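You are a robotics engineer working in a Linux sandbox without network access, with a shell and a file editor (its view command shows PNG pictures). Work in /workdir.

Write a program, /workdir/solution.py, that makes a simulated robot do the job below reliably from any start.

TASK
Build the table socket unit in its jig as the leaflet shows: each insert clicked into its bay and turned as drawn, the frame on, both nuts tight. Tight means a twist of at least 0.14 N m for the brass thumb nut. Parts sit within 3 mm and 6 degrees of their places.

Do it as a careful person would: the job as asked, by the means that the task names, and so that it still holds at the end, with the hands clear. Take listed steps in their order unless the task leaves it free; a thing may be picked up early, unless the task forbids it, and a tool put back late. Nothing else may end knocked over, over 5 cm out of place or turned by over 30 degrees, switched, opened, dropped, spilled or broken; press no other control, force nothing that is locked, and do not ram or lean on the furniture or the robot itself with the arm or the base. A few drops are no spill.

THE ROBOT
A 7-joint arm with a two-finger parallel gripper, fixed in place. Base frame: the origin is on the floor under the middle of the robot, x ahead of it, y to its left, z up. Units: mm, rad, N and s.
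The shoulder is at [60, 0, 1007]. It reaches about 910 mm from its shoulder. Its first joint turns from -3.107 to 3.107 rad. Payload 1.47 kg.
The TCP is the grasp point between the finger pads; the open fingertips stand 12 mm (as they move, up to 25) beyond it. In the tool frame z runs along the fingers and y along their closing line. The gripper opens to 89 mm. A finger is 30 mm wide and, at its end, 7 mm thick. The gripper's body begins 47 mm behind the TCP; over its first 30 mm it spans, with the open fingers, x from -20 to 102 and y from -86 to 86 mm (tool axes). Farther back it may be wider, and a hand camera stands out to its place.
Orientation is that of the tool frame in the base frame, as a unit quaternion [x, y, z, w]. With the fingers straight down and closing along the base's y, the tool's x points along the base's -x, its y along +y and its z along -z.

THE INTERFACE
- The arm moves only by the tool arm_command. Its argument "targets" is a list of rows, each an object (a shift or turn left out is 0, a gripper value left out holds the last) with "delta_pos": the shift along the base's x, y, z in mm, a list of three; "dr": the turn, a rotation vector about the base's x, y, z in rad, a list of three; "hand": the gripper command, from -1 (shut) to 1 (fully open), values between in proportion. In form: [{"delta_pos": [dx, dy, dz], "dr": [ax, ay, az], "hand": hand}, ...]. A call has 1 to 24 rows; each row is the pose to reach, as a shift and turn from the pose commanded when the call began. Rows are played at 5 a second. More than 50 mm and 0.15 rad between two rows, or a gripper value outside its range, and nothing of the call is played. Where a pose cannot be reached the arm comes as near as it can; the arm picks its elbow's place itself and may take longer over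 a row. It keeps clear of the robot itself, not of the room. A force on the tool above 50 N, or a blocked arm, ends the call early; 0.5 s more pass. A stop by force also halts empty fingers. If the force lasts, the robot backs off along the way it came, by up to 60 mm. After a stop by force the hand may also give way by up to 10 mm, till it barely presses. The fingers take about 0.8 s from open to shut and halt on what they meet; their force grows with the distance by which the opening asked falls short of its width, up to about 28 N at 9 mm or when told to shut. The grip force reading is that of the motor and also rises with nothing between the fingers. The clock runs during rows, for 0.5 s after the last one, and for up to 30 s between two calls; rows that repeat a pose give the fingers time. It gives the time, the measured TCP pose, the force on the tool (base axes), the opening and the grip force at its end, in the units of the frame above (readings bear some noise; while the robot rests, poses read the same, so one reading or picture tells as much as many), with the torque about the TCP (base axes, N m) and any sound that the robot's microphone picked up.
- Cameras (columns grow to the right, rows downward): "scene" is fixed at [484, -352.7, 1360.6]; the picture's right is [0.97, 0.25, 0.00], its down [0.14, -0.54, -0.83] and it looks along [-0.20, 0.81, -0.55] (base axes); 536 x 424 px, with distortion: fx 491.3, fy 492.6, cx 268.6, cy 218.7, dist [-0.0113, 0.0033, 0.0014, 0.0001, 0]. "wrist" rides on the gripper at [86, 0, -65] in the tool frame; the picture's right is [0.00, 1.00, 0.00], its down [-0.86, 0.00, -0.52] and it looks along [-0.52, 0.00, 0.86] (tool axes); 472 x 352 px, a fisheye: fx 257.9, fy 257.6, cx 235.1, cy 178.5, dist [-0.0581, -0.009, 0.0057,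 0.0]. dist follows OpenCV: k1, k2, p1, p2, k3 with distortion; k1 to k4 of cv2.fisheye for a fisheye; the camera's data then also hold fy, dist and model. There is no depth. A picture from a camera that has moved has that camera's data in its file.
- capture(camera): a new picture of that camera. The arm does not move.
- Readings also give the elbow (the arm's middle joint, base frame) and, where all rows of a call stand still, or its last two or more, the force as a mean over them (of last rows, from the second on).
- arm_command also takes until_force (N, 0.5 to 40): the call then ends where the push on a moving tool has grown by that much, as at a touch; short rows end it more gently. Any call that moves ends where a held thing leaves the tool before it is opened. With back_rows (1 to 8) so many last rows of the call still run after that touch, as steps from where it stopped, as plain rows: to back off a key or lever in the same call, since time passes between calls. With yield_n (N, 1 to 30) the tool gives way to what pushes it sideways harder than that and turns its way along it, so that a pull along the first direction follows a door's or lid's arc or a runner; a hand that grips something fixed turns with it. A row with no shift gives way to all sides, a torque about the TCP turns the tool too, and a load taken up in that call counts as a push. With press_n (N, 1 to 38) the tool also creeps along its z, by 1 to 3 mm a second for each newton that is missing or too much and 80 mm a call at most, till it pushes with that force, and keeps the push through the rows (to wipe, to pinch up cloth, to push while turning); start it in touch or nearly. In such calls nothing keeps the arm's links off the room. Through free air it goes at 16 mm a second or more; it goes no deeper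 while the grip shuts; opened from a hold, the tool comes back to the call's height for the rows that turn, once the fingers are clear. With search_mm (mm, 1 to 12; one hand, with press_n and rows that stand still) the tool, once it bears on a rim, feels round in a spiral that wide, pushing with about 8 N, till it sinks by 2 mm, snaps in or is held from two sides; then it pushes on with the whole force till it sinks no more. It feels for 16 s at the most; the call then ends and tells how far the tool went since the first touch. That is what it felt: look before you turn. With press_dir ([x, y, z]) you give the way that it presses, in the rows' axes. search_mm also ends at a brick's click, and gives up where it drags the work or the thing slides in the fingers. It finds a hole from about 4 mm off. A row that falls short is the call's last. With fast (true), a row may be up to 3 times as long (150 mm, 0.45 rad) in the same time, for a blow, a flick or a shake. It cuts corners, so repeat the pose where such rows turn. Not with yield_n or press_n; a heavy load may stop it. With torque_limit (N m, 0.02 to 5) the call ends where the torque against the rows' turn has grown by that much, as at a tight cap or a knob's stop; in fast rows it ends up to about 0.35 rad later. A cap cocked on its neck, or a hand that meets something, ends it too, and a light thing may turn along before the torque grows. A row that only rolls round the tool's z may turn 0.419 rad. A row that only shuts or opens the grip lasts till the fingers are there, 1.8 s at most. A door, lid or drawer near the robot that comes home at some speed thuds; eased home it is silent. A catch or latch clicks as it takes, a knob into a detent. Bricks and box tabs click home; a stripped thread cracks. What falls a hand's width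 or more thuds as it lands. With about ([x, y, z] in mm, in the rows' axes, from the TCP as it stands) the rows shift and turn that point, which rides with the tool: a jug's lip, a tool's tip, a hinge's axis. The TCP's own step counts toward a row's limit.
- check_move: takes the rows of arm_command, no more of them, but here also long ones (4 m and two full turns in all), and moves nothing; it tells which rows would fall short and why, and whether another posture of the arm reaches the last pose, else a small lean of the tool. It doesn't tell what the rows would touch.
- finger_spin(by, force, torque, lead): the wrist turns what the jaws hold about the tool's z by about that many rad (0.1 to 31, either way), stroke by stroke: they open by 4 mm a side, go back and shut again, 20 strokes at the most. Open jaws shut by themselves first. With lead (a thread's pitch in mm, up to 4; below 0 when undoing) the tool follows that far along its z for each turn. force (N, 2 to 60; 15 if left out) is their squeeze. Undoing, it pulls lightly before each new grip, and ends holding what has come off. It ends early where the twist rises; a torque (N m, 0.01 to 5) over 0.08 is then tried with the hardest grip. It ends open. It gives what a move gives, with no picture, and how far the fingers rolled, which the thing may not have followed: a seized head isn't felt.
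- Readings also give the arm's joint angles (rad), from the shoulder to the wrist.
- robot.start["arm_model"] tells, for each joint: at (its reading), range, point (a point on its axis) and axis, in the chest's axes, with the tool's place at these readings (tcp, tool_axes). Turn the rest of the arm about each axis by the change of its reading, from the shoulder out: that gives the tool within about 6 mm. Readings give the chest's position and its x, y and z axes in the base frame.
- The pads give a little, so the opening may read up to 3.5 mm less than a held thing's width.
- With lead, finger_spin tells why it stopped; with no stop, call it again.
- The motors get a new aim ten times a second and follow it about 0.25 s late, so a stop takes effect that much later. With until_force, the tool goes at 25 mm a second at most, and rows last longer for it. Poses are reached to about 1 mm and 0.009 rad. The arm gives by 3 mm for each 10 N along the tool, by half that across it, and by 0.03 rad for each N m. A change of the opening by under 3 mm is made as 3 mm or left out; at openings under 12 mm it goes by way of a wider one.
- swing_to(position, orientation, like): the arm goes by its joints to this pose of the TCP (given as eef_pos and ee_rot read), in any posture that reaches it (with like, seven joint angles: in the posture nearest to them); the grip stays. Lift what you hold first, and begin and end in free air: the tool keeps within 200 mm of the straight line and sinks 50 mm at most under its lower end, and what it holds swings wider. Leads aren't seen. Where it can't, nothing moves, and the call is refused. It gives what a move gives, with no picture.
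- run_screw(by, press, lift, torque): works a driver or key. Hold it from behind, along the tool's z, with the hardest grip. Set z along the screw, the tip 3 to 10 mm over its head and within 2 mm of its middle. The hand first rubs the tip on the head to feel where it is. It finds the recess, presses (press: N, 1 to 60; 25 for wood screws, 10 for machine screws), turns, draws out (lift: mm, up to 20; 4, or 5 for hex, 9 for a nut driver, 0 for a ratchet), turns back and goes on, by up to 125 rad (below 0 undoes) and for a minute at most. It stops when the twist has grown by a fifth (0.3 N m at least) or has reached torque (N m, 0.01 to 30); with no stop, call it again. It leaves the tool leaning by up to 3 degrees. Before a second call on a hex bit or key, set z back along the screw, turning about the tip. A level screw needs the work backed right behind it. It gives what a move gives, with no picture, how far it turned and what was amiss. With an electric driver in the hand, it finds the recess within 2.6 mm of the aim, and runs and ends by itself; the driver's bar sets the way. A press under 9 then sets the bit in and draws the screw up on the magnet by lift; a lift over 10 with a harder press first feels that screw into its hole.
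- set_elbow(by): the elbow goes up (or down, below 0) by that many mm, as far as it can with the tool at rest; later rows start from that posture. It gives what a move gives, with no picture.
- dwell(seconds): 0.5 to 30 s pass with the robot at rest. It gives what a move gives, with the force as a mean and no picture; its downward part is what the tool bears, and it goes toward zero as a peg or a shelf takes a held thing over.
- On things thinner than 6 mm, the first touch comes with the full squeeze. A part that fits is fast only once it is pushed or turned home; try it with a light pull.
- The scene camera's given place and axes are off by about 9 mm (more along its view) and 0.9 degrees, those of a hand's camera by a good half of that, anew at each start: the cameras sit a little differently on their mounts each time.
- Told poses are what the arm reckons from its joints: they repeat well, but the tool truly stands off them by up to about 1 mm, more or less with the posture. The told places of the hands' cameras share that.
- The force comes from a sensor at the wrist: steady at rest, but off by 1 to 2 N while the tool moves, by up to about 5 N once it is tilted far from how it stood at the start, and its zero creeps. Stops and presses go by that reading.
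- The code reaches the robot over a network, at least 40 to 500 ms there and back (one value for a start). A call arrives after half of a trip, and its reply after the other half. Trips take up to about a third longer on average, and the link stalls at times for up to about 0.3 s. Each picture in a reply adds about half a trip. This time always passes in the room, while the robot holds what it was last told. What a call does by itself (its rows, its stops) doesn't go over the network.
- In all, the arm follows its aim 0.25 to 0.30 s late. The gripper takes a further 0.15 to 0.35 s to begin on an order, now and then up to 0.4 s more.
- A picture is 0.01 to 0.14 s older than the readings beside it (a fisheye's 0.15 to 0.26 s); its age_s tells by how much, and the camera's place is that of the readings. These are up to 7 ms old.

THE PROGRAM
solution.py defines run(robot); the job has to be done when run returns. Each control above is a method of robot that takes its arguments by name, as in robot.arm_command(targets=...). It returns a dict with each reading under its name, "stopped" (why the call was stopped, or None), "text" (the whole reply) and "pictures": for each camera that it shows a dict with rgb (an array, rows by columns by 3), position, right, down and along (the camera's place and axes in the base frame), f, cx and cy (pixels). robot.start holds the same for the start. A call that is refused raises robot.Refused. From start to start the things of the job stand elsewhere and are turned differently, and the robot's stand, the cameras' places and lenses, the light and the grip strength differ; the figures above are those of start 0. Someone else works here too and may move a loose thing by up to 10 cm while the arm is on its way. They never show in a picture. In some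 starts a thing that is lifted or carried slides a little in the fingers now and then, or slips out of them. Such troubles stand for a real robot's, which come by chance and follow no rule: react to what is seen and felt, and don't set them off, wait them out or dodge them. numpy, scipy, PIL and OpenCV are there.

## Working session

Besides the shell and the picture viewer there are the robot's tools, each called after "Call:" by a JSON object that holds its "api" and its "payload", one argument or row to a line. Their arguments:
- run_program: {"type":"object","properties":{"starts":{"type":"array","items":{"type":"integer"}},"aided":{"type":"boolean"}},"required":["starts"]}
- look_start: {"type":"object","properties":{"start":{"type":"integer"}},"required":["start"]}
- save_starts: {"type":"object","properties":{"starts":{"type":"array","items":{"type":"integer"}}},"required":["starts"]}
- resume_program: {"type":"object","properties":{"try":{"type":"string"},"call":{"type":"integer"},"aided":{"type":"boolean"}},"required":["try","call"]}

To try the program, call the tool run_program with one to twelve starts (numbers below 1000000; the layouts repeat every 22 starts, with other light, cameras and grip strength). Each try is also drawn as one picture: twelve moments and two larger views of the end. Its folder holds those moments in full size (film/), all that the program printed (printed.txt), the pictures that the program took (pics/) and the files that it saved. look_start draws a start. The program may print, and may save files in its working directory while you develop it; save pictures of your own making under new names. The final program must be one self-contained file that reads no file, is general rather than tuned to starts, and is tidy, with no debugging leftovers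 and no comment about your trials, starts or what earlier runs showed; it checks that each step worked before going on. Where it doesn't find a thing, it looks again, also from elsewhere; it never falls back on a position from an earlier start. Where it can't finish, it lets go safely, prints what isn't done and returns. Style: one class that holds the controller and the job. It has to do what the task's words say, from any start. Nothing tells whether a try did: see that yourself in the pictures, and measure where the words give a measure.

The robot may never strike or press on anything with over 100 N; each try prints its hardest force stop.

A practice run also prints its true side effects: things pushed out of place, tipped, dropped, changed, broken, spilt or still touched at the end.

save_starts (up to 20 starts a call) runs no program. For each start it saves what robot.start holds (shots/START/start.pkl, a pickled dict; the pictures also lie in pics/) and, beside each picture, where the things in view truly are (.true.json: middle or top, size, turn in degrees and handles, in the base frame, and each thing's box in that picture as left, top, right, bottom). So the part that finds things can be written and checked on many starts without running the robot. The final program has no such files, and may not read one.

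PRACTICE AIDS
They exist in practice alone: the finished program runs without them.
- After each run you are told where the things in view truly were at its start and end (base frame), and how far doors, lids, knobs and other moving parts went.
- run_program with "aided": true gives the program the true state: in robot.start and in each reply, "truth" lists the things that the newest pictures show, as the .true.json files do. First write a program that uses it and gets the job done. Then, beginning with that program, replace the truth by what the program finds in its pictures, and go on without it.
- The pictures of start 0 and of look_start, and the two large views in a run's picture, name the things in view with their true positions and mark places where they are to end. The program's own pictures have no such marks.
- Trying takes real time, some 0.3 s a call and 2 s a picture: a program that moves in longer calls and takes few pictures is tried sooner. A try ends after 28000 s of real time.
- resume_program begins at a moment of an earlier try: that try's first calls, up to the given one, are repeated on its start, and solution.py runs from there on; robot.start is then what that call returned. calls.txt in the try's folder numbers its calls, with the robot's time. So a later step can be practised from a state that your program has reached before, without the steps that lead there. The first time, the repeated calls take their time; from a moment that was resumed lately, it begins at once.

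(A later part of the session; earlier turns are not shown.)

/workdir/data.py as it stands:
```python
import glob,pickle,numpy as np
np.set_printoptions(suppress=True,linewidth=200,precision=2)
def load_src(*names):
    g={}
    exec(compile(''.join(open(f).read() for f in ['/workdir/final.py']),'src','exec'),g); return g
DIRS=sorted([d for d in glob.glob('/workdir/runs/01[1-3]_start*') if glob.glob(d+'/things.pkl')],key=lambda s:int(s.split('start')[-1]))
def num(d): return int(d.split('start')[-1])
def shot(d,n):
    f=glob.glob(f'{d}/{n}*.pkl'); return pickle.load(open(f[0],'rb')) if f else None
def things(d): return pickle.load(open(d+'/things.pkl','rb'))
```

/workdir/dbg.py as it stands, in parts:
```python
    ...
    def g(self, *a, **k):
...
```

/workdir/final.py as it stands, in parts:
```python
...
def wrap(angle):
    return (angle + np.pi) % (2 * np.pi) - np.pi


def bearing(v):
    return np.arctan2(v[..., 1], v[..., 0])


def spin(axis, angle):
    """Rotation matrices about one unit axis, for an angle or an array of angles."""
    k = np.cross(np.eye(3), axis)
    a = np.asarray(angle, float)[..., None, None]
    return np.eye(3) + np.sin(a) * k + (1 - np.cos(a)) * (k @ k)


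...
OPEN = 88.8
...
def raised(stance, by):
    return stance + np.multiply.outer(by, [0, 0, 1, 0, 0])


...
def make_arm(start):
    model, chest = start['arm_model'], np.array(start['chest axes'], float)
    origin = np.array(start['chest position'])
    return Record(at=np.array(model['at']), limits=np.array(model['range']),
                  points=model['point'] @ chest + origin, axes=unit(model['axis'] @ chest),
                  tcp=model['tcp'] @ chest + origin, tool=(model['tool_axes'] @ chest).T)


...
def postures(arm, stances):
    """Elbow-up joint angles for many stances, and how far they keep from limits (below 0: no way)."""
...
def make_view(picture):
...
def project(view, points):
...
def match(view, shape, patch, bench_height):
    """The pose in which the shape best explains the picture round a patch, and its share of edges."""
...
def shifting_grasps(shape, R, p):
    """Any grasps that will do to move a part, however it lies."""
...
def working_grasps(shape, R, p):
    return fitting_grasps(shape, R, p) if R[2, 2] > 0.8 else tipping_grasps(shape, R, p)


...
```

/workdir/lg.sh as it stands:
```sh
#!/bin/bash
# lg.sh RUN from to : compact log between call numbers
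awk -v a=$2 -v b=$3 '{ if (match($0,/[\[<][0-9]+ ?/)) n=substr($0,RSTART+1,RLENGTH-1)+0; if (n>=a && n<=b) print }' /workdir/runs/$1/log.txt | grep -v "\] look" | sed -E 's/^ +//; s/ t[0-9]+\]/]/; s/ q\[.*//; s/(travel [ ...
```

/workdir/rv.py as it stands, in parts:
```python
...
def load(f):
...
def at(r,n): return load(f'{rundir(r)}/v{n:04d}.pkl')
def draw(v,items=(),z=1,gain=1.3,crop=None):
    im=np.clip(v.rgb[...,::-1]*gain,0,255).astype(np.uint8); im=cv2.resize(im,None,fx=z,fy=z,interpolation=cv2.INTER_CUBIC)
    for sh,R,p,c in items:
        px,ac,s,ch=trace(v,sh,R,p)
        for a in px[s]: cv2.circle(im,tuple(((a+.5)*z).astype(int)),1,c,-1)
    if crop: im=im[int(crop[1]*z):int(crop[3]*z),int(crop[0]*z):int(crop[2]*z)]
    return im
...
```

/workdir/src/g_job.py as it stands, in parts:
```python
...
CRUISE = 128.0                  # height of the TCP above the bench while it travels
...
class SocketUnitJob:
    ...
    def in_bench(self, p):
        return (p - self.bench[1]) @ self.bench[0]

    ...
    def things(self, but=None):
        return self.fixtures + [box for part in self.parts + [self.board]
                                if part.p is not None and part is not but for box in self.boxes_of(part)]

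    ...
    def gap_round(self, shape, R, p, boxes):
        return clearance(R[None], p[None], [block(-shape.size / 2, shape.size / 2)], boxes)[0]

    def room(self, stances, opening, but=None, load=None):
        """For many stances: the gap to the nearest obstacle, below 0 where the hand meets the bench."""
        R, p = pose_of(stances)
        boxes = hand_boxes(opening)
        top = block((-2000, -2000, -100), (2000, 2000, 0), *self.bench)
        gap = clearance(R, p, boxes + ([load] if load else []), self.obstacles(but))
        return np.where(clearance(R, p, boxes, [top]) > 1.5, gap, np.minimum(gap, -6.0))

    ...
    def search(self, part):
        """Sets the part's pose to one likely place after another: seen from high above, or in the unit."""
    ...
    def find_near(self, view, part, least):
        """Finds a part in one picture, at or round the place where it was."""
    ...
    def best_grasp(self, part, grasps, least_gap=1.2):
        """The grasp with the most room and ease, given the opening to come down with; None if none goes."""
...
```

Call:
{"api": "run_program", "payload": {
  "starts": [39,40,41,42,43,35],
  "aided": true
}}

```text
start 39: the program ran to its end; ended at 517 s after 247 calls; force stops 0; side effects: none; picture: runs/022_start39/film.png
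truly, at the start (base frame, mm): face frame middle [339.0, 286.0, 746.0], turned -41.0 degrees; white mains insert middle [163.0, 462.0, 756.0], turned -42.0 degrees; black charging insert middle [698.0, 365.0, 751.0], turned 21.0 degrees; blue network insert middle [454.0, 466.0, 751.0], turned 129.0 degrees; yellow video insert middle [277.0, 226.0, 751.0], turned 86.0 degrees; green audio insert middle [379.0, 529.0, 751.0], turned -97.0 degrees; red mains insert middle [517.0, 393.0, 756.0], turned 113.0 degrees; brass thumb nut middle [551.0, 89.0, 747.0], turned -15.0 degrees; brass thumb nut middle [562.0, 178.0, 747.0], turned 112.0 degrees; socket housing middle [400.0, 385.0, 773.0], turned -45.0 degrees
truly, at the end (base frame, mm): face frame middle [339.0, 286.0, 746.0], turned -41.0 degrees; white mains insert middle [348.0, 436.0, 775.0], turned -45.0 degrees; black charging insert middle [698.0, 365.0, 751.0], turned 21.0 degrees; blue network insert middle [390.0, 394.0, 775.0], turned -45.0 degrees; yellow video insert middle [277.0, 226.0, 751.0], turned 86.0 degrees; green audio insert middle [379.0, 529.0, 751.0], turned -97.0 degrees; red mains insert middle [450.0, 334.0, 775.0], turned -45.0 degrees; brass thumb nut middle [551.0, 89.0, 747.0], turned -15.0 degrees; brass thumb nut middle [562.0, 178.0, 747.0], turned 112.0 degrees; nut board middle [594.0, 233.0, 747.0], turned -45.0 degrees; socket housing middle [399.0, 385.0, 773.0], turned -45.0 degrees; leaflet middle [525.0, 606.0, 873.0], turned -42.0 degrees; leaking brown cell middle [760.0, -18.0, 762.0], turned -45.0 degrees
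red mains insert: fitted
white mains insert: fitted
test drop blue network insert 131
test drop blue network insert 159
blue network insert: fitted
Stopping: there is no room to take hold of the black charging insert
Not done: black charging insert, green audio insert, yellow video insert, face frame, left thumb nut, right thumb nut
clock 516.8 calls 247 cpu 57

start 40: the program ran to its end; ended at 1796 s after 773 calls; force stops 0; side effects: none; picture: runs/022_start40/film.png
truly, at the start (base frame, mm): face frame middle [292.0, 345.0, 746.0], turned -68.0 degrees; white mains insert middle [278.0, 636.0, 756.0], turned -14.0 degrees; black charging insert middle [637.0, 191.0, 751.0], turned 105.0 degrees; blue network insert middle [123.0, 616.0, 751.0], turned -143.0 degrees; yellow video insert middle [378.0, 642.0, 751.0], turned 116.0 degrees; green audio insert middle [455.0, 577.0, 751.0], turned 152.0 degrees; red mains insert middle [611.0, 113.0, 756.0], turned -13.0 degrees; brass thumb nut middle [660.0, 400.0, 747.0], turned 54.0 degrees; brass thumb nut middle [530.0, 222.0, 747.0], turned 82.0 degrees; socket housing middle [400.0, 456.0, 773.0], turned -45.0 degrees; nut board middle [594.0, 304.0, 747.0], turned -45.0 degrees; leaflet middle [540.0, 698.0, 873.0], turned -43.0 degrees
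truly, at the end (base frame, mm): face frame middle [399.0, 456.0, 785.0], turned -45.0 degrees; white mains insert middle [348.0, 507.0, 775.0], turned -45.0 degrees; black charging insert middle [373.0, 481.0, 775.0], turned -45.0 degrees; blue network insert middle [391.0, 464.0, 775.0], turned -45.0 degrees; yellow video insert middle [408.0, 447.0, 775.0], turned -45.0 degrees; green audio insert middle [425.0, 430.0, 775.0], turned -45.0 degrees; red mains insert middle [451.0, 404.0, 775.0], turned 135.0 degrees; brass thumb nut middle [479.0, 376.0, 798.0], turned 50.0 degrees; brass thumb nut middle [320.0, 535.0, 798.0], turned 105.0 degrees; socket housing middle [399.0, 456.0, 773.0], turned -45.0 degrees; nut board middle [594.0, 304.0, 747.0], turned -45.0 degrees; leaflet middle [540.0, 698.0, 873.0], turned -43.0 degrees
red mains insert: fitted
white mains insert: fitted
test drop blue network insert 153
test drop blue network insert 180
blue network insert: fitted
test drop black charging insert 292
test drop black charging insert 340
black charging insert: fitted
test drop green audio insert 399
green audio insert: fitted
yellow video insert: fitted
face frame: fitted
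test drop left thumb nut 576
left thumb nut: fitted
test drop right thumb nut 636
test drop right thumb nut 662
right thumb nut: fitted
The socket unit is built.
clock 1795.8 calls 773 cpu 134

start 41: the program ran to its end; ended at 2833 s after 1085 calls; force stops 0; side effects: none; picture: runs/022_start41/film.png
truly, at the start (base frame, mm): face frame middle [585.0, 64.0, 746.0], turned -93.0 degrees; white mains insert middle [712.0, 348.0, 756.0], turned 73.0 degrees; black charging insert middle [515.0, 31.0, 751.0], turned 9.0 degrees; blue network insert middle [512.0, 232.0, 751.0], turned -12.0 degrees; yellow video insert middle [801.0, 342.0, 751.0], turned 0.0 degrees; green audio insert middle [624.0, 304.0, 751.0], turned -110.0 degrees; red mains insert middle [576.0, -127.0, 756.0], turned -163.0 degrees; brass thumb nut middle [658.0, -154.0, 747.0], turned 18.0 degrees; brass thumb nut middle [550.0, -210.0, 747.0], turned 171.0 degrees; socket housing middle [705.0, 90.0, 773.0], turned -90.0 degrees
truly, at the end (base frame, mm): face frame middle [705.0, 90.0, 785.0], turned -90.0 degrees; white mains insert middle [704.0, 163.0, 775.0], turned -90.0 degrees; black charging insert middle [704.0, 127.0, 775.0], turned -90.0 degrees; blue network insert middle [704.0, 102.0, 775.0], turned -90.0 degrees; yellow video insert middle [705.0, 78.0, 775.0], turned -90.0 degrees; green audio insert middle [705.0, 53.0, 775.0], turned -90.0 degrees; red mains insert middle [705.0, 18.0, 775.0], turned -90.0 degrees; brass thumb nut middle [704.0, 202.0, 798.0], turned -72.0 degrees; brass thumb nut middle [705.0, -22.0, 798.0], turned 73.0 degrees; socket housing middle [704.0, 90.0, 773.0], turned -90.0 degrees; nut board middle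 [735.0, -155.0, 747.0], turned -90.0 degrees; leaflet middle [954.0, 29.0, 873.0], turned -82.0 degrees
red mains insert: fitted
test drop white mains insert 126
test drop white mains insert 155
white mains insert: fitted
test drop blue network insert 402
test drop blue network insert 451
blue network insert: fitted
test drop black charging insert 550
black charging insert: fitted
test drop green audio insert 666
test drop green audio insert 693
green audio insert: fitted
test drop yellow video insert 771
test drop yellow video insert 837
yellow video insert: fitted
face frame: fitted
test drop left thumb nut 949
test drop left thumb nut 975
left thumb nut: fitted
test drop right thumb nut 1033
right thumb nut: fitted
The socket unit is built.
clock 2832.9 calls 1085 cpu 206

start 42: the program ran to its end; ended at 2116 s after 853 calls; force stops 0; side effects: none; picture: runs/022_start42/film.png
truly, at the start (base frame, mm): face frame middle [255.0, 376.0, 746.0], turned -44.0 degrees; white mains insert middle [122.0, 640.0, 756.0], turned 56.0 degrees; black charging insert middle [511.0, 483.0, 751.0], turned -4.0 degrees; blue network insert middle [460.0, 530.0, 751.0], turned -10.0 degrees; yellow video insert middle [184.0, 682.0, 751.0], turned 37.0 degrees; green audio insert middle [142.0, 561.0, 751.0], turned 4.0 degrees; red mains insert middle [439.0, 324.0, 756.0], turned 84.0 degrees; brass thumb nut middle [356.0, 398.0, 747.0], turned 77.0 degrees; brass thumb nut middle [385.0, 239.0, 747.0], turned -62.0 degrees; nut board middle [559.0, 339.0, 747.0], turned -45.0 degrees; leaking brown cell middle [725.0, 88.0, 762.0], turned -45.0 degrees; cell rest middle [725.0, 88.0, 750.0], turned -45.0 degrees
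truly, at the end (base frame, mm): face frame middle [363.0, 492.0, 785.0], turned -45.0 degrees; white mains insert middle [312.0, 543.0, 775.0], turned 135.0 degrees; black charging insert middle [338.0, 518.0, 775.0], turned -45.0 degrees; blue network insert middle [355.0, 500.0, 775.0], turned -45.0 degrees; yellow video insert middle [372.0, 483.0, 775.0], turned -45.0 degrees; green audio insert middle [390.0, 465.0, 775.0], turned -45.0 degrees; red mains insert middle [415.0, 440.0, 775.0], turned 135.0 degrees; brass thumb nut middle [443.0, 412.0, 798.0], turned 50.0 degrees; brass thumb nut middle [285.0, 571.0, 798.0], turned -160.0 degrees; socket housing middle [364.0, 492.0, 773.0], turned -45.0 degrees; nut board middle [559.0, 339.0, 747.0], turned -45.0 degrees; leaflet middle [478.0, 739.0, 873.0], turned -48.0 degrees
red mains insert: fitted
white mains insert: fitted
test drop blue network insert 137
test drop blue network insert 164
blue network insert: fitted
test drop black charging insert 304
test drop black charging insert 349
black charging insert: fitted
test drop green audio insert 448
green audio insert: fitted
test drop yellow video insert 583
test drop yellow video insert 608
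yellow video insert: fitted
test drop face frame 730
face frame: fitted
left thumb nut: fitted
right thumb nut: fitted
The socket unit is built.
clock 2116.2 calls 853 cpu 147

start 43: the program ran to its end; ended at 1943 s after 713 calls; force stops 0; side effects: none; picture: runs/022_start43/film.png
truly, at the start (base frame, mm): face frame middle [278.0, 360.0, 746.0], turned 125.0 degrees; white mains insert middle [47.0, 577.0, 756.0], turned 16.0 degrees; black charging insert middle [434.0, 152.0, 751.0], turned 76.0 degrees; blue network insert middle [350.0, 415.0, 751.0], turned -139.0 degrees; yellow video insert middle [197.0, 755.0, 751.0], turned -133.0 degrees; green audio insert middle [113.0, 467.0, 751.0], turned 159.0 degrees; red mains insert middle [671.0, 359.0, 756.0], turned -159.0 degrees; brass thumb nut middle [636.0, 134.0, 747.0], turned -110.0 degrees; brass thumb nut middle [473.0, 581.0, 747.0], turned -7.0 degrees; socket housing middle [400.0, 456.0, 773.0], turned -45.0 degrees; nut board middle [594.0, 304.0, 747.0], turned -45.0 degrees
truly, at the end (base frame, mm): face frame middle [398.0, 457.0, 785.0], turned 135.0 degrees; white mains insert middle [348.0, 507.0, 775.0], turned -45.0 degrees; black charging insert middle [373.0, 482.0, 775.0], turned -45.0 degrees; blue network insert middle [390.0, 465.0, 775.0], turned -45.0 degrees; yellow video insert middle [408.0, 448.0, 775.0], turned -45.0 degrees; green audio insert middle [425.0, 430.0, 775.0], turned -45.0 degrees; red mains insert middle [450.0, 405.0, 775.0], turned -45.0 degrees; brass thumb nut middle [320.0, 535.0, 798.0], turned 74.0 degrees; brass thumb nut middle [478.0, 377.0, 798.0], turned -153.0 degrees; socket housing middle [399.0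, 456.0, 773.0], turned -45.0 degrees; nut board middle [594.0, 304.0, 747.0], turned -45.0 degrees; leaflet middle [531.0, 713.0, 873.0], turned -47.0 degrees
red mains insert: fitted
white mains insert: fitted
test drop blue network insert 149
test drop blue network insert 176
blue network insert: fitted
test drop black charging insert 272
test drop black charging insert 319
black charging insert: fitted
test drop green audio insert 375
green audio insert: fitted
yellow video insert: fitted
face frame: fitted
test drop left thumb nut 559
test drop left thumb nut 587
left thumb nut: fitted
test drop right thumb nut 649
right thumb nut: fitted
The socket unit is built.
clock 1943.2 calls 713 cpu 123

start 35: the program ran to its end; ended at 427 s after 214 calls; force stops 0; side effects: none; picture: runs/022_start35/film.png
truly, at the start (base frame, mm): face frame middle [158.0, 412.0, 746.0], turned 160.0 degrees; white mains insert middle [53.0, 585.0, 756.0], turned -120.0 degrees; black charging insert middle [395.0, 279.0, 751.0], turned 142.0 degrees; blue network insert middle [26.0, 666.0, 751.0], turned -111.0 degrees; yellow video insert middle [171.0, 654.0, 751.0], turned 89.0 degrees; green audio insert middle [187.0, 764.0, 751.0], turned -21.0 degrees; red mains insert middle [468.0, 126.0, 756.0], turned -49.0 degrees; brass thumb nut middle [297.0, 593.0, 747.0], turned 41.0 degrees; brass thumb nut middle [337.0, 319.0, 747.0], turned -84.0 degrees; socket housing middle [293.0, 491.0, 773.0], turned -45.0 degrees; nut board middle [488.0, 339.0, 747.0], turned -45.0 degrees; leaflet middle [478.0, 602.0, 873.0], turned -48.0 degrees
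truly, at the end (base frame, mm): face frame middle [158.0, 412.0, 746.0], turned 160.0 degrees; white mains insert middle [243.0, 543.0, 775.0], turned -45.0 degrees; black charging insert middle [395.0, 279.0, 751.0], turned 142.0 degrees; blue network insert middle [22.0, 647.0, 756.0], turned -23.0 degrees; yellow video insert middle [171.0, 654.0, 751.0], turned 89.0 degrees; green audio insert middle [187.0, 764.0, 751.0], turned -21.0 degrees; red mains insert middle [345.0, 440.0, 775.0], turned -45.0 degrees; brass thumb nut middle [297.0, 593.0, 747.0], turned 41.0 degrees; brass thumb nut middle [337.0, 319.0, 747.0], turned -84.0 degrees; socket housing middle [294.0, 492.0, 773.0], turned -45.0 degrees
red mains insert: fitted
white mains insert: fitted
test drop blue network insert 142
test drop blue network insert 195
Stopping: the hand does not get where it should
Not done: blue network insert, black charging insert, green audio insert, yellow video insert, face frame, left thumb nut, right thumb nut
clock 427.4 calls 214 cpu 49
```

```bash
cd /workdir; W=200 ./lg.sh 022_start39 225 250; echo; grep -E "^ *[\[<](19[5-9]|2[01][0-9]) " runs/022_start35/log.txt | cut -c1-260; grep map_fix runs/022_start39/log.txt | cut -c1-250; ls runs/022_start39/v02[34]*; python rv.py 022_start39 $(ls runs/022_start39/v0*.pkl | tail -1 | sed 's/.*v0*//; s/.pkl//') 1
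```

```text
black [226.3 196.7 11. ] z[0.41 0.91 0. ] y[-0.91 0.41 -0. ] s0.99
green [-115.2 87.9 11. ] z[-0.64 0.77 0. ] y[-0.77 -0.64 -0. ] s0.89
yellow [ 27.1 -197.7 11. ] z[-0.63 0.77 0. ] y[-0.77 -0.63 -0. ] s0.92
face [ 28.2 -112.5 5.9] z[-0. -0. 1.] y[-0.08 1. 0. ] s0.99
nut [246.1 30.8 3.9] z[-0. 0. 1.] y[ 0. -1. 0.] s0.94
[225] pick blue fit(-241.6 -123.5 47.3|149.4 0.0)o38 -> True at(-241.5 -124.5 47.7|149.2 -0.1) F[0.3, -0.6, -1.1] w22.3
[226] travel (-12.3 -0.2 114.5|90.0 -0.0) -> True w22.3
[227] feel_down (-12.3 -0.2 98.5|90.0 -0.0) -> True at(-12.8 -0.6 98.2|90.1 0.0) F[0.3, -0.4, -1.1] w22.3
[228] feel_down (-12.3 -0.2 91.5|90.0 -0.0) -> True at(-11.9 -0.2 91.6|89.6 0.0) F[0.4, -0.4, -1.2] w22.3
[232] feel_down (-12.3 -0.2 77.7|90.0 -0.0) 7.00 1.50 -> True at(-12.3 -0.1 77.8|90.1 0.0) F[0.3, -0.3, -1.1] w22.3
[232] lower_into (-12.3 -0.2 87.5|90.0 -0.0) 9.86 7.00 -> 9.74 at(-12.3 -0.1 77.8|90.1 0.0) F[0.3, -0.3, -1.1] w22.3
[233] let_go 30.30 -> None 
[237] feel_down (-12.3 0.0 75.4|90.0 0.0) 5.00 2.00 -> True at(-12.1 0.6 76.2|90.1 0.0) F[0.3, -0.4, 0.1] w0.0
<238 arm_command> [391.7, 395.0, 815.3] [-0.6, -1.5, 29.0] 0.0 ['heard: snap']
[241] click_home blue -> None at(-13.3 1.2 84.2|90.2 -0.1) F[0.1, -0.3, -1.3] w0.0
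[243] seat_insert blue -> True 
[244] travel (142.0 112.6 83.9|44.9 45.0) -> True w88.8
[246] find_near . black 0.55 -> True black [224.9 196.1 10.9] z[ 0.4 0.92 -0. ] y[-0.92 0.4 -0. ] s0.93
[246] locate black -> None black [224.9 196.1 10.9] z[ 0.4 0.92 -0. ] y[-0.92 0.4 -0. ] s0.93 T[225.5 196.2 10.5]t90
[246] make_room black -> False 

     <195 TESTDROP> blue network insert [-302.  -80.   49.] 22.4
      <196 arm_command> [22.9, 646.4, 789.0] [0.2, -0.1, 0.2] 88.8 ['stops so far: 3']
  [196 t414] let_go 88.80 -> None 
     <197 arm_command> [22.9, 646.5, 789.1] [0.1, -0.2, 0.0] 88.8 ['stops so far: 4', "stopped in row 1: the arm was blocked (arm near the robot's body); the commanded pose is now the measured one"]
     <198 arm_command> [22.9, 646.4, 788.9] [0.1, 0.1, 0.1] 88.8 ['stops so far: 5', "stopped in row 1: the arm was blocked (arm near the robot's body); the commanded pose is now the measured one"]
     <199 arm_command> [22.9, 646.5, 789.0] [0.1, -0.1, 0.1] 88.8 ['stops so far: 6', "stopped in row 1: the arm was blocked (arm near the robot's body); the commanded pose is now the measured one"]
 [199 t416] travel (-12.3 0.1 115.1|90.0 -0.0) -> False at(-301.6 -80.0 49.1|111.3 0.3) F[0.1, -0.1, 0.1] w88.8 q[-1.23 -0.84  2.75  1.39  0.36  0.97  0.27]
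[199 t416] seat_insert blue -> False 
     <200 arm_command> [22.9, 646.4, 789.0] [0.2, -0.1, 0.0] 88.8 ['stops so far: 7', "stopped in row 1: the arm was blocked (arm near the robot's body); the commanded pose is now the measured one"]
     <201 arm_command> [22.9, 646.4, 789.0] [0.0, -0.2, 0.0] 88.8 ['stops so far: 8', "stopped in row 1: the arm was blocked (arm near the robot's body); the commanded pose is now the measured one"]
     <202 arm_command> [22.9, 646.4, 789.0] [0.1, -0.1, 0.1] 88.8 ['stops so far: 9', "stopped in row 1: the arm was blocked (arm near the robot's body); the commanded pose is now the measured one"]
     <203 arm_command> [22.9, 646.4, 789.0] [0.0, 0.0, 0.0] 88.8 ['stops so far: 10', "stopped in row 1: the arm was blocked (arm near the robot's body); the commanded pose is now the measured one"]
     <204 arm_command> [22.9, 646.4, 789.0] [0.1, -0.2, -0.1] 88.8 ['stops so far: 11', "stopped in row 1: the arm was blocked (arm near the robot's body); the commanded pose is now the measured one"]
     <205 arm_command> [22.9, 646.4, 789.0] [0.0, 0.0, 0.0] 88.8 ['stops so far: 12', "stopped in row 1: the arm was blocked (arm near the robot's body); the commanded pose is now the measured one"]
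     <206 arm_command> [22.9, 646.4, 789.0] [0.1, -0.2, 0.1] 88.8 ['stops so far: 13', "stopped in row 1: the arm was blocked (arm near the robot's body); the commanded pose is now the measured one"]
     <207 arm_command> [23.0, 646.5, 789.1] [0.3, -0.3, 0.1] 88.8 ['stops so far: 14', "stopped in row 1: the arm was blocked (arm near the robot's body); the commanded pose is now the measured one"]
     <208 arm_command> [23.0, 646.4, 789.0] [0.0, -0.3, 0.0] 88.8 ['stops so far: 15', "stopped in row 1: the arm was blocked (arm near the robot's body); the commanded pose is now the measured one"]
     <209 arm_command> [22.9, 646.5, 789.0] [0.1, -0.3, -0.2] 88.8 ['stops so far: 16', "stopped in row 1: the arm was blocked (arm near the robot's body); the commanded pose is now the measured one"]
     <210 arm_command> [23.0, 646.5, 789.0] [0.0, -0.4, 0.1] 88.8 ['stops so far: 17', "stopped in row 1: the arm was blocked (arm near the robot's body); the commanded pose is now the measured one"]
     <211 arm_command> [23.0, 646.5, 789.0] [0.1, -0.3, 0.0] 88.8 ['stops so far: 18', "stopped in row 1: the arm was blocked (arm near the robot's body); the commanded pose is now the measured one"]
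   <212 arm_command> [23.0, 646.5, 789.0] [0.0, -0.2, -0.1] 88.8 ['stops so far: 19', "stopped in row 1: the arm was blocked (arm near the robot's body); the commanded pose is now the measured one"]
   <213 arm_command> [23.0, 646.5, 789.0] [0.2, -0.3, 0.0] 88.8 ['stops so far: 20', "stopped in row 1: the arm was blocked (arm near the robot's body); the commanded pose is now the measured one"]
   <214 arm_command> [22.9, 646.5, 789.0] [0.2, -0.4, 0.0] 88.8 ['stops so far: 21', "stopped in row 1: the arm was blocked (arm near the robot's body); the commanded pose is now the measured one"]
[14 t22] map_fixtures . -> None [397.8  383.63 737.04] -44.93 mount [-0.11  0.09 -0.09] [ 0.04 -0.23  0.02] sense 1 fixtures 10 [-68.59 277.95  48.75]
[41 t86] map_fixtures . -> None [399.79 385.45 740.5 ] -44.94 mount [-1.96 -4.63 -3.44] [-0.21  0.11  0.09] sense 1 fixtures 10 [-67.71 278.06  47.48]
runs/022_start39/v0246.pkl
```

View /workdir/tmp/v.png

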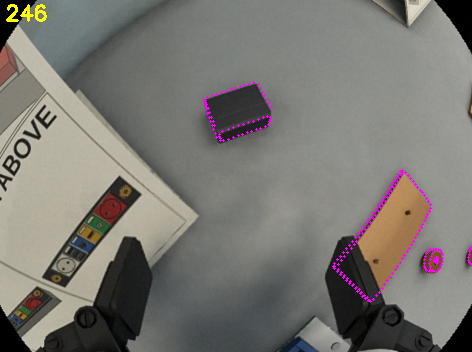

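```bash
cd /workdir; grep -E "^ *[\[<](1[4-9][0-9]) " runs/022_start35/log.txt | grep -E "travel|elbow|<|straigh" | sed -E 's/at\([^)]*\) F\[[^]]*\]//; s/ +/ /g' | cut -c1-200 | head -30; cat > tmp/t.py <<'E'
import sys; sys.path.insert(0,'/workdir')
from rv import *
job,v,tr=at('022_start39',246); job.arm=make_arm(pickle.load(open('shots/17/start.pkl','rb'))); part=job.by['black']
job.find_near(v,part,.55)
for G in (working_grasps(part.shape,part.R,part.p),shifting_grasps(part.shape,part.R,part.p)[::25]):
  st=np.array([g.stance for g in G]); top=raised(st,np.maximum(job.bench[1][2]+CRUISE-st[:,2],30))
  j,e=postures(job.arm,st); jt,et=postures(job.arm,top)
  for k in range(len(G)): print(np.degrees(wrap(st[k,3]-bearing(job.bench[0][:,0]))).round(),np.degrees(st[k,4]).round(),e[k].round(2),et[k].round(2),j[k,3].round(2),job.room(st[k:k+1],G[k].width+10,part).round(1),job.room(top[k:k+1],OPEN,part).round(1),end=' | ')
print(job.arm.limits, job.arm.points)
E
python tmp/t.py
```

```text
 <142 TESTDROP> blue network insert [-301. -79. 86.] 0.0
 [144 t304] travel (-12.3 0.3 114.3|90.0 0.0) -> False w88.8 q[-1.22 -0.71 2.69 1.25 0.3 1.24 0.24]
 [145 t307] travel (-305.4 -71.0 109.3|119.7 0.0) -> True w88.8 q[-1.24 -0.81 2.7 1.26 0.35 1.14 0.13]
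 [149 t314] travel (-291.2 -77.0 109.3|14.7 0.0) -> True w88.8 q[-1.23 -0.75 2.71 1.37 0.33 1.09 1.96]
 [154 t327] travel (-300.6 -89.2 109.3|-90.3 0.0) -> True w88.8 q[-1.24 -0.73 2.77 1.38 0.28 1.08 -2.45]
 [157 t332] travel (-309.1 -84.3 109.3|-150.3 0.0) -> True w88.8 q[-1.24 -0.77 2.76 1.32 0.29 1.1 -1.39]
 [161 t344] travel (-301.1 -79.9 78.2|111.7 0.0) -> True w88.8 q[-1.23 -0.81 2.73 1.35 0.34 1.05 0.28]
 <165 arm_command> [23.2, 646.4, 817.3] [0.2, -0.4, -0.1] 38.0 ['stops so far: 1', "stopped in row 2: the arm was blocked (arm near the robot's body); the commanded pose is now the measured one"]
 <166 arm_command> [23.0, 646.4, 862.5] [0.3, -0.3, -0.2] 38.0 ['stops so far: 1']
 <167 arm_command> [23.3, 646.5, 862.6] [0.3, -0.1, 0.1] 88.8 ['stops so far: 1']
 <168 arm_command> [23.7, 647.2, 869.1] [0.0, -0.3, 0.2] 88.8 ['stops so far: 2', "stopped in row 3: the arm was blocked (arm near the robot's body); the commanded pose is now the measured one"]
 <169 arm_command> [23.9, 646.7, 893.7] [0.1, -0.4, 0.1] 88.8 ['stops so far: 2']
 <170 arm_command> [28.7, 655.4, 849.3] [0.0, -0.2, 0.3] 88.8 ['stops so far: 2']
 [170 t356] travel (-303.6 -70.1 109.4|104.7 0.0) -> True w88.8 q[-1.23 -0.81 2.69 1.28 0.34 1.13 0.39]
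 <171 dwell> [28.6, 655.4, 849.6] [-0.2, -0.4, 0.0] 88.8 ['stops so far: 2']
 <173 arm_command> [13.2, 648.5, 849.0] [0.0, 0.0, 0.3] 88.8 ['stops so far: 2']
 <174 arm_command> [13.3, 648.6, 849.5] [-0.1, 0.0, 0.1] 88.8 ['stops so far: 2']
 [174 t364] travel (-309.6 -84.4 109.4|-150.3 0.0) -> True w88.8 q[-1.24 -0.78 2.76 1.31 0.29 1.11 -1.39]
 <175 dwell> [13.3, 648.6, 849.5] [0.0, -0.4, 0.0] 88.8 ['stops so far: 2']
 <177 arm_command> [22.5, 642.4, 867.4] [-0.3, 0.0, 0.3] 88.8 ['stops so far: 2']
 <178 arm_command> [28.6, 638.1, 848.8] [0.0, -0.2, 0.1] 88.8 ['stops so far: 2']
 [178 t375] travel (-291.7 -82.1 109.4|-15.3 0.0) -> True w88.8 q[-1.22 -0.74 2.71 1.39 0.33 1.08 2.48]
 <179 dwell> [28.6, 638.1, 849.1] [0.1, -0.3, 0.2] 88.8 ['stops so far: 2']
 <181 arm_command> [24.8, 638.0, 867.4] [0.3, -0.2, -0.6] 88.8 ['stops so far: 2']
 <182 arm_command> [19.4, 637.7, 868.5] [-0.1, -0.3, 0.4] 88.8 ['stops so far: 2']
 <183 arm_command> [19.2, 638.0, 849.3] [-0.1, -0.3, 0.2] 88.8 ['stops so far: 2']
 [183 t388] travel (-298.6 -89.0 109.4|-75.3 0.0) -> True w88.8 q[-1.24 -0.73 2.77 1.39 0.28 1.08 -2.7 ]
 <184 dwell> [19.2, 638.0, 849.4] [0.1, -0.3, 0.2] 88.8 ['stops so far: 2']
 <186 arm_command> [21.3, 644.0, 867.6] [0.9, -0.4, -0.2] 88.8 ['stops so far: 2']
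 <187 arm_command> [23.2, 646.4, 817.7] [0.2, -0.3, -0.1] 88.8 ['stops so far: 2']
66.0 -35.0 -1.0 -1.0 0.55 [12.] [0.3] | -114.0 55.0 -1.0 -1.0 0.55 [12.] [7.5] | 66.0 0.0 -1.0 -1.0 0.55 [-1.3] [-1.6] | 66.0 12.0 0.54 0.49 1.14 [-7.3] [1.3] | 66.0 -12.0 -1.0 -1.0 0.85 [3.3] [-1.7] | 66.0 22.0 0.34 0.52 1.43 [-10.5] [10.6] | 66.0 -22.0 -1.0 -1.0 1.72 [7.2] [-1.2] | 66.0 32.0 0.05 0.21 1.6 [-12.7] [12.] | 66.0 -32.0 -1.0 -1.0 0.55 [11.3] [-0.3] | 66.0 42.0 -0.06 -0.02 1.53 [-14.] [12.] | 156.0 0.0 -1.0 -1.0 0.55 [-40.] [-8.9] | 156.0 12.0 -1.0 -1.0 0.55 [-16.] [7.8] | 156.0 -12.0 -1.0 -1.0 0.55 [-64.] [-24.9] | 156.0 22.0 -1.0 -1.0 0.55 [6.] [12.] | 156.0 -22.0 -1.0 -1.0 0.55 [-80.9] [-37.] | 156.0 32.0 -1.0 -1.0 0.55 [4.4] [12.] | 156.0 -32.0 -1.0 -1.0 0.55 [-74.6] [-49.8] | 156.0 42.0 -1.0 -1.0 0.55 [-32.] [7.6] | -114.0 0.0 -1.0 -1.0 0.55 [-1.3] [-1.6] | -114.0 12.0 -1.0 -1.0 0.85 [3.3] [-1.7] | -114.0 -12.0 0.1 0.09 1.14 [-7.3] [1.3] | -114.0 22.0 -1.0 -1.0 1.72 [7.2] [-1.2] | -114.0 -22.0 0.18 0.15 1.43 [-10.5] [10.6] | -114.0 32.0 -1.0 -1.0 0.55 [11.3] [-0.3] | -114.0 -32.0 0.05 0.21 1.6 [-12.7] [12.] | -114.0 42.0 -1.0 -1.0 0.55 [12.] [3.5] | -24.0 0.0 -1.0 -1.0 0.55 [7.9] [12.] | -24.0 12.0 -1.0 -1.0 0.55 [-13.2] [9.6] | -24.0 -12.0 -1.0 -1.0 0.55 [12.] [12.] | -24.0 22.0 -1.0 -1.0 0.55 [-47.8] [-11.4] | -24.0 -22.0 -1.0 -1.0 0.55 [12.] [12.] | -24.0 32.0 -1.0 -1.0 0.55 [-74.6] [-30.] | -24.0 -32.0 -1.0 -1.0 0.55 [4.4] [12.] | -24.0 42.0 -1.0 -1.0 0.55 [-93.1] [-48.2] | [[-3.05  3.05]
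 [-2.02  2.06]
 [-3.05  3.05]
 [-0.05  3.16]
 [-3.05  3.05]
 [-1.66  3.11]
 [-3.05  3.05]] [[  60.1    0.1 1007. ]
 [  60.1    0.1 1007. ]
 [  23.8 -108.4 1276.7]
 [  66.4  -82.3 1293. ]
 [ 349.6  125.3 1290.3]
 [ 349.6  125.3 1290.3]
 [ 408.3  173.4 1193.3]]
```

```bash
cd /workdir; grep travel runs/022_start35/log.txt | sed -E 's/at\([^)]*\) F\[[^]]*\]//; s/ +/ /g' | cut -c1-120 | sed -n '1,14p;22,34p'; python - <<'E'
import glob,re,numpy as np
for d in sorted(glob.glob('runs/019*')+glob.glob('runs/02*')):
    Q=np.array([[float(x) for x in m.split()] for m in re.findall(r' q\[([^\]]*)\]',open(d+'/log.txt').read())])
    print(d[5:],len(Q),'q3>1: %d >2: %d'%((abs(Q[:,2])>1).sum(),(abs(Q[:,2])>2).sum()),'minq2 %.2f'%Q[:,1].min(),'blocked',open(d+'/log.txt').read().count('blocked'),end=' | ')
E
```

```text
 [4 t10] travel (0.0 -130.0 280.0|90.0 31.0) -> True w88.8 q[ 0.95 -0.5 0.35 2.52 -0.16 0.62 0.62]
[7 t14] travel (-220.0 -130.0 280.0|90.0 31.0) -> True w88.8 q[ 0.87 0.07 0.87 1.94 -0.63 0.92 1.28]
[10 t19] travel (40.0 -130.0 280.0|90.0 31.0) -> True w88.8 q[ 0.95 -0.58 0.25 2.58 -0.11 0.63 0.47]
[13 t23] travel (300.0 -130.0 280.0|90.0 31.0) -> True w88.8 q[ 0.88 -0.66 -0.42 2.61 -0.15 0.64 -0.22]
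 [16 t30] travel (45.0 0.0 135.0|0.0 0.0) -> True w88.8 q[ 0.79 0.33 0.29 1.89 -0.11 0.95 1.92]
 [19 t36] travel (-0.0 -25.0 135.0|90.0 0.0) -> True w88.8 q[ 0.66 0.33 0.53 1.93 -0.21 0.94 0.5 ]
 [22 t42] travel (-45.0 0.0 135.0|-180.0 0.0) -> True w88.8 q[ 0.58 0.53 0.76 1.73 -0.42 1.05 -0.88]
 [26 t52] travel (0.0 10.0 135.0|-50.0 0.0) -> True w88.8 q[ 1.05 0.39 0.09 1.78 -0.04 0.98 2.81]
 [31 t65] travel (0.0 10.0 135.0|-130.0 0.0) -> True w88.8 q[ 0.4 0.55 0.86 1.76 -0.47 1.05 -1.8 ]
 [35 t73] travel (0.0 -105.0 120.0|90.0 31.0) -> True w88.8 q[-0.06 -0.34 1.41 2.67 0.25 0.09 0.39]
 [41 t85] travel (0.0 0.0 76.7|0.0 0.0) -> True w50.0 q[-1.61 -0.47 2.7 1.92 0.27 0.8 1.72]
 [50 t130] travel (393.2 -136.8 109.3|-0.3 0.0) -> True w88.8 q[-1.89 -0.1 2.17 2.35 0.12 0.74 0.97]
 [54 t141] travel (381.1 -137.2 75.3|175.6 0.0) -> True w88.8 q[-1.81 -0.23 2.12 2.38 0.33 0.67 -2.23]
 [62 t155] travel (72.7 0.0 111.7|-180.0 0.0) -> True w45.2 q[-1.48 -0.41 2.42 1.97 0.35 0.88 -1.61]
 [134 t290] travel (-300.2 -79.9 78.2|114.9 0.0) -> True w88.8 q[-1.26 -0.79 2.78 1.37 0.3 1.03 0.24]
 [144 t304] travel (-12.3 0.3 114.3|90.0 0.0) -> False w88.8 q[-1.22 -0.71 2.69 1.25 0.3 1.24 0.24]
 [145 t307] travel (-305.4 -71.0 109.3|119.7 0.0) -> True w88.8 q[-1.24 -0.81 2.7 1.26 0.35 1.14 0.13]
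 [149 t314] travel (-291.2 -77.0 109.3|14.7 0.0) -> True w88.8 q[-1.23 -0.75 2.71 1.37 0.33 1.09 1.96]
 [154 t327] travel (-300.6 -89.2 109.3|-90.3 0.0) -> True w88.8 q[-1.24 -0.73 2.77 1.38 0.28 1.08 -2.45]
 [157 t332] travel (-309.1 -84.3 109.3|-150.3 0.0) -> True w88.8 q[-1.24 -0.77 2.76 1.32 0.29 1.1 -1.39]
 [161 t344] travel (-301.1 -79.9 78.2|111.7 0.0) -> True w88.8 q[-1.23 -0.81 2.73 1.35 0.34 1.05 0.28]
 [170 t356] travel (-303.6 -70.1 109.4|104.7 0.0) -> True w88.8 q[-1.23 -0.81 2.69 1.28 0.34 1.13 0.39]
 [174 t364] travel (-309.6 -84.4 109.4|-150.3 0.0) -> True w88.8 q[-1.24 -0.78 2.76 1.31 0.29 1.11 -1.39]
 [178 t375] travel (-291.7 -82.1 109.4|-15.3 0.0) -> True w88.8 q[-1.22 -0.74 2.71 1.39 0.33 1.08 2.48]
 [183 t388] travel (-298.6 -89.0 109.4|-75.3 0.0) -> True w88.8 q[-1.24 -0.73 2.77 1.39 0.28 1.08 -2.7 ]
 [187 t403] travel (-301.0 -79.8 78.2|111.5 0.0) -> True w88.8 q[-1.24 -0.81 2.75 1.36 0.32 1.04 0.28]
 [199 t416] travel (-12.3 0.1 115.1|90.0 -0.0) -> False w88.8 q[-1.23 -0.84 2.75 1.39 0.36 0.97 0.27]
019_start22 60 q3>1: 1 >2: 0 minq2 -0.58 blocked 0 | 019_start23 74 q3>1: 0 >2: 0 minq2 -0.68 blocked 0 | 019_start24 69 q3>1: 0 >2: 0 minq2 -0.32 blocked 0 | 019_start25 63 q3>1: 0 >2: 0 minq2 -0.75 blocked 0 | 019_start26 84 q3>1: 0 >2: 0 minq2 -0.32 blocked 0 | 019_start27 60 q3>1: 0 >2: 0 minq2 -0.34 blocked 0 | 019_start28 74 q3>1: 0 >2: 0 minq2 -0.32 blocked 0 | 019_start29 78 q3>1: 0 >2: 0 minq2 -0.85 blocked 0 | 019_start30 57 q3>1: 0 >2: 0 minq2 -0.70 blocked 0 | 019_start31 71 q3>1: 1 >2: 0 minq2 -0.73 blocked 0 | 020_start29 91 q3>1: 0 >2: 0 minq2 -0.62 blocked 0 | 020_start32 67 q3>1: 1 >2: 0 minq2 -0.48 blocked 0 | 020_start33 66 q3>1: 0 >2: 0 minq2 -0.46 blocked 0 | 020_start34 69 q3>1: 2 >2: 0 minq2 -0.65 blocked 0 | 021_start35 238 q3>1: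 32 >2: 0 minq2 -0.66 blocked 0 | 021_start36 90 q3>1: 1 >2: 0 minq2 -0.38 blocked 0 | 021_start37 95 q3>1: 1 >2: 0 minq2 -0.77 blocked 0 | 021_start38 91 q3>1: 1 >2: 0 minq2 -0.68 blocked 0 | 022_start35 34 q3>1: 25 >2: 24 minq2 -0.90 blocked 20 | 022_start39 41 q3>1: 0 >2: 0 minq2 -0.73 blocked 0 | 022_start40 128 q3>1: 1 >2: 0 minq2 -0.53 blocked 0 | 022_start41 184 q3>1: 1 >2: 0 minq2 -0.30 blocked 0 | 022_start42 138 q3>1: 0 >2: 0 minq2 -0.46 blocked 0 | 022_start43 115 q3>1: 4 >2: 0 minq2 -0.54 blocked 0 | 
```

```bash
cd /workdir; python - <<'E'
import glob,re,numpy as np
for d in sorted(glob.glob('runs/016*')+glob.glob('runs/019*')+glob.glob('runs/020*')+glob.glob('runs/022*')):
    pos={}; out=[]
    for l in open(d+'/log.txt'):
        m=re.match(r' {6}(\w+) \[([^\]]*)\]',l)
        if m: pos[m.group(1)]=np.array(m.group(2).split(),float); continue
        m=re.search(r'\[(\d+) t\d+\] pick (\w+) .*-> True',l)
        if m: pos.pop(m.group(2),None)
        m=re.search(r'\[(\d+) t\d+\] locate (\w+) -> None \w+ \[([^\]]*)\]',l)
        if m:
            p=np.array(m.group(3).split(),float); q=pos.get(m.group(2))
            if q is not None and np.linalg.norm(p-q)>12: out.append(f'{m.group(2)} {q[:2].round()}->{p[:2].round()} @{m.group(1)}')
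            pos[m.group(2)]=p
    if out: print(d[5:],out)
E
cat data.py | head -40; ./lg.sh 022_start35 41 41
```

```text
016_start4 ['red [362. -65.]->[372. -56.] @37', 'red [372. -56.]->[363. -66.] @42', 'red [363. -66.]->[371. -56.] @47', 'red [ 260. -124.]->[ 270. -116.] @126', 'red [ 260. -104.]->[271. -96.] @204', 'red [ 261. -104.]->[272. -96.] @282', 'red [ 260. -124.]->[ 270. -116.] @360', 'red [ 260. -104.]->[271. -96.] @438']
016_start5 ['red [184. -67.]->[ 238. -146.] @38', 'red [220. -83.]->[212. -73.] @209', 'red [219. -83.]->[212. -73.] @282', 'red [212. -73.]->[218. -83.] @287']
019_start22 ['red [377. -18.]->[335. -58.] @55']
019_start29 ['black [59. 80.]->[105. 107.] @225']
020_start34 ['red [  70. -110.]->[  70. -209.] @67']
022_start40 ['red [392. -94.]->[ 323. -151.] @66']
022_start41 ['red [ 217. -129.]->[ 220. -193.] @68']
import glob,pickle,numpy as np
np.set_printoptions(suppress=True,linewidth=200,precision=2)
def load_src(*names):
    g={}
    exec(compile(''.join(open(f).read() for f in ['/workdir/final.py']),'src','exec'),g); return g
DIRS=sorted([d for d in glob.glob('/workdir/runs/01[1-3]_start*') if glob.glob(d+'/things.pkl')],key=lambda s:int(s.split('start')[-1]))
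def num(d): return int(d.split('start')[-1])
def shot(d,n):
    f=glob.glob(f'{d}/{n}*.pkl'); return pickle.load(open(f[0],'rb')) if f else None
def things(d): return pickle.load(open(d+'/things.pkl','rb'))
[41] travel (0.0 0.0 76.7|0.0 0.0) -> True w50.0
```

```bash
cd /workdir; cat > t_mc.py <<'E'
from rv import *
import re,sys,time
RUNS={int(d.split('start')[-1])%22:d for d in sorted(glob.glob('runs/019*')+glob.glob('runs/020*')+glob.glob('runs/021*')+glob.glob('runs/022*'))}
def layout(L):
    d=RUNS[L]; n=int(re.search(r'\[(\d+) t\d+\] identify',open(d+'/log.txt').read()).group(1))
    f=[f for f in sorted(glob.glob(d+'/v0*.pkl')) if int(f[-8:-4])>n][0]
    job=load(f)[0]; job.arm=make_arm(pickle.load(open(f'shots/{L}/start.pkl','rb'))); return job
def any_grasp(job,part):
    if job.best_grasp(part,working_grasps(part.shape,part.R,part.p)): return 'w'
    G=shifting_grasps(part.shape,part.R,part.p)
    if job.best_grasp(part,G): return 's'
    g=job.best_grasp(part,G,-3.0)
    return 't' if g else 'X'
if __name__=='__main__':
  rng=np.random.default_rng(0); N=int(sys.argv[1]); tot={}
  for L in range(22):
    job=layout(L); out=''; bad=[]
    for part in job.parts:
        if part.p is None: out+=' ?'; continue
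        p0=part.p.copy(); out+=' '+any_grasp(job,part).upper()
        for _ in range(N):
            for _ in range(50):
                part.p=p0+spin(Z,rng.uniform(0,7))[:,0]*rng.uniform(50,100); x,y,_z=job.in_bench(part.p)
                if job.gap_round(part.shape,part.R,part.p,job.things(part))>10 and y>-225 and -380<x<450: break
            job.ground.append([x,y]); r=any_grasp(job,part); job.ground.pop(); out+=r; tot[r]=tot.get(r,0)+1
            if r in 'Xt': bad.append(f'{r}{part.name[:3]}({x:.0f},{y:.0f})r{np.linalg.norm((part.p-job.arm.points[0])[:2]):.0f}')
        part.p=None
    print(L,out,' '.join(bad),flush=True)
  print(tot)
E
timeout 560 python t_mc.py 3
```

```text
0  Wwww Wwss Ssws Wwww Ssss Wwws Wwww Wwww Wwww 
1  Wwws Wwww Ssss Wsww Ssss Ssss Wwww Wwww Wsww 
2  Wwww Wssw Wwsw Ssss Wwww SssX Wwww Wssw Wwsw Xyel(-331,140)r872
3  Wsss Wwww Wsws Wsww Ssss Ssss Wwww Twww Wwww 
4  Wwww Wwww Ssss Wwws Ssss Ssss Wwww Wwww Wwws 
5  Wwww Ssss Ssss Wwww Wssw Wwww Wwww Wsss Swsw 
6  Ssss Wwsw Ssss Wwww Ssss Ssss Wwww Wwww Wwws 
7  Wwww Swww Ssss Ssss Ssss Swss Wwww Wwww Wwww 
8  Wwww Wwww Swss Wwww Swws Ssss Wwww Wwww Wwww 
9  Ssss ? SXss Wwsw Ssss Ssss Wwww Wwww Wwws Xblu(-369,185)r849
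10  Wwww Wwww Ssss Swww SXXs Ssss Wwww Wwww Sssw Xgre(-364,163)r908 Xgre(-341,192)r918
11  Wwww Wwww Ssss Wwww Sssw Ssss Wwww Wwww Wwww 
12  Wwww Wwww Ssss Ssws Ssss Ssss Wwww Wwww Wwww 
13  Wwww Wwww Ssss Wwww SssX Ssss Wwww Wwww Wwww Xgre(-266,217)r856
14  Wwww Wsss Wsss Swww Ssss Ssss Wwww Wwww Ssss 
15  Wwww Wwww Swss Wsws Ssss Ssss Wwww Wwww Ssss 
16  Wwww ? Ssss Wwsw Ssss Ssss Wwww Wwww Swww 
17  Wwww Wwww Ssss XsXs Ssss Wssw Wwww Wwww Wwww Xbla(247,256)r798
18  Wwww Wwww Swsw Swss Ssww Ssss Wwww Wwww Sssw 
19  Wwww Ssss Wwws Wsws Ssss Ssss Wwww Wwww Wwww 
20  Wwww Wwww Ssss Ssss Swww Ssss Wwww Wwww Wwww 
21  Ssss Swww Ssss Wwws Wsws Ssss Wwww Wwww Swww 
{'w': 346, 's': 236, 'X': 6}
```

```bash
cd /workdir; python - <<'E'
from rv import *
job,v,tr=at('022_start39',246)
def wire(im,v,box,z,c):
    R,m,h=box
    for a in range(3):
        for s in product((-1,1),repeat=2):
            pts=np.zeros((30,3)); pts[:,a]=np.linspace(-1,1,30); pts[:,[(a+1)%3,(a+2)%3]]=s
            P=(pts*h)@R.T+m; ok=(P-v.place)@v.axes[:,2]>10
            px=(project(v,P[ok])+.5)*z
            if len(px)>1: cv2.polylines(im,[px.astype(np.int32)],False,c,1)
im=draw(v,z=1.6,gain=1.1)
for b,c in zip(job.fixtures[7:],((255,0,255),(0,255,0),(0,255,255))): wire(im,v,b,1.6,c)
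s=pickle.load(open('shots/17/start.pkl','rb')); sv=make_view(s['pictures']['scene']); sv.rgb=s['pictures']['scene']['rgb']
im2=draw(sv,z=1.33,gain=1.0)[:563]
for b,c in zip(job.fixtures[7:],((255,0,255),(0,255,0),(0,255,255))): wire(im2,sv,b,1.33,c)
cv2.imwrite('tmp/v.png',np.hstack([im[:563],im2]))
print([t for t in tr if 'leaf' in t['name']])
E
```

```text
[{'name': 'leaflet', 'centre': [525.0, 606.0, 873.0], 'size': [420.0, 193.0, 265.0], 'yaw': -42.0, 'tilt': 0, 'foot_top_z': [740.0, 1005.0]}]
```

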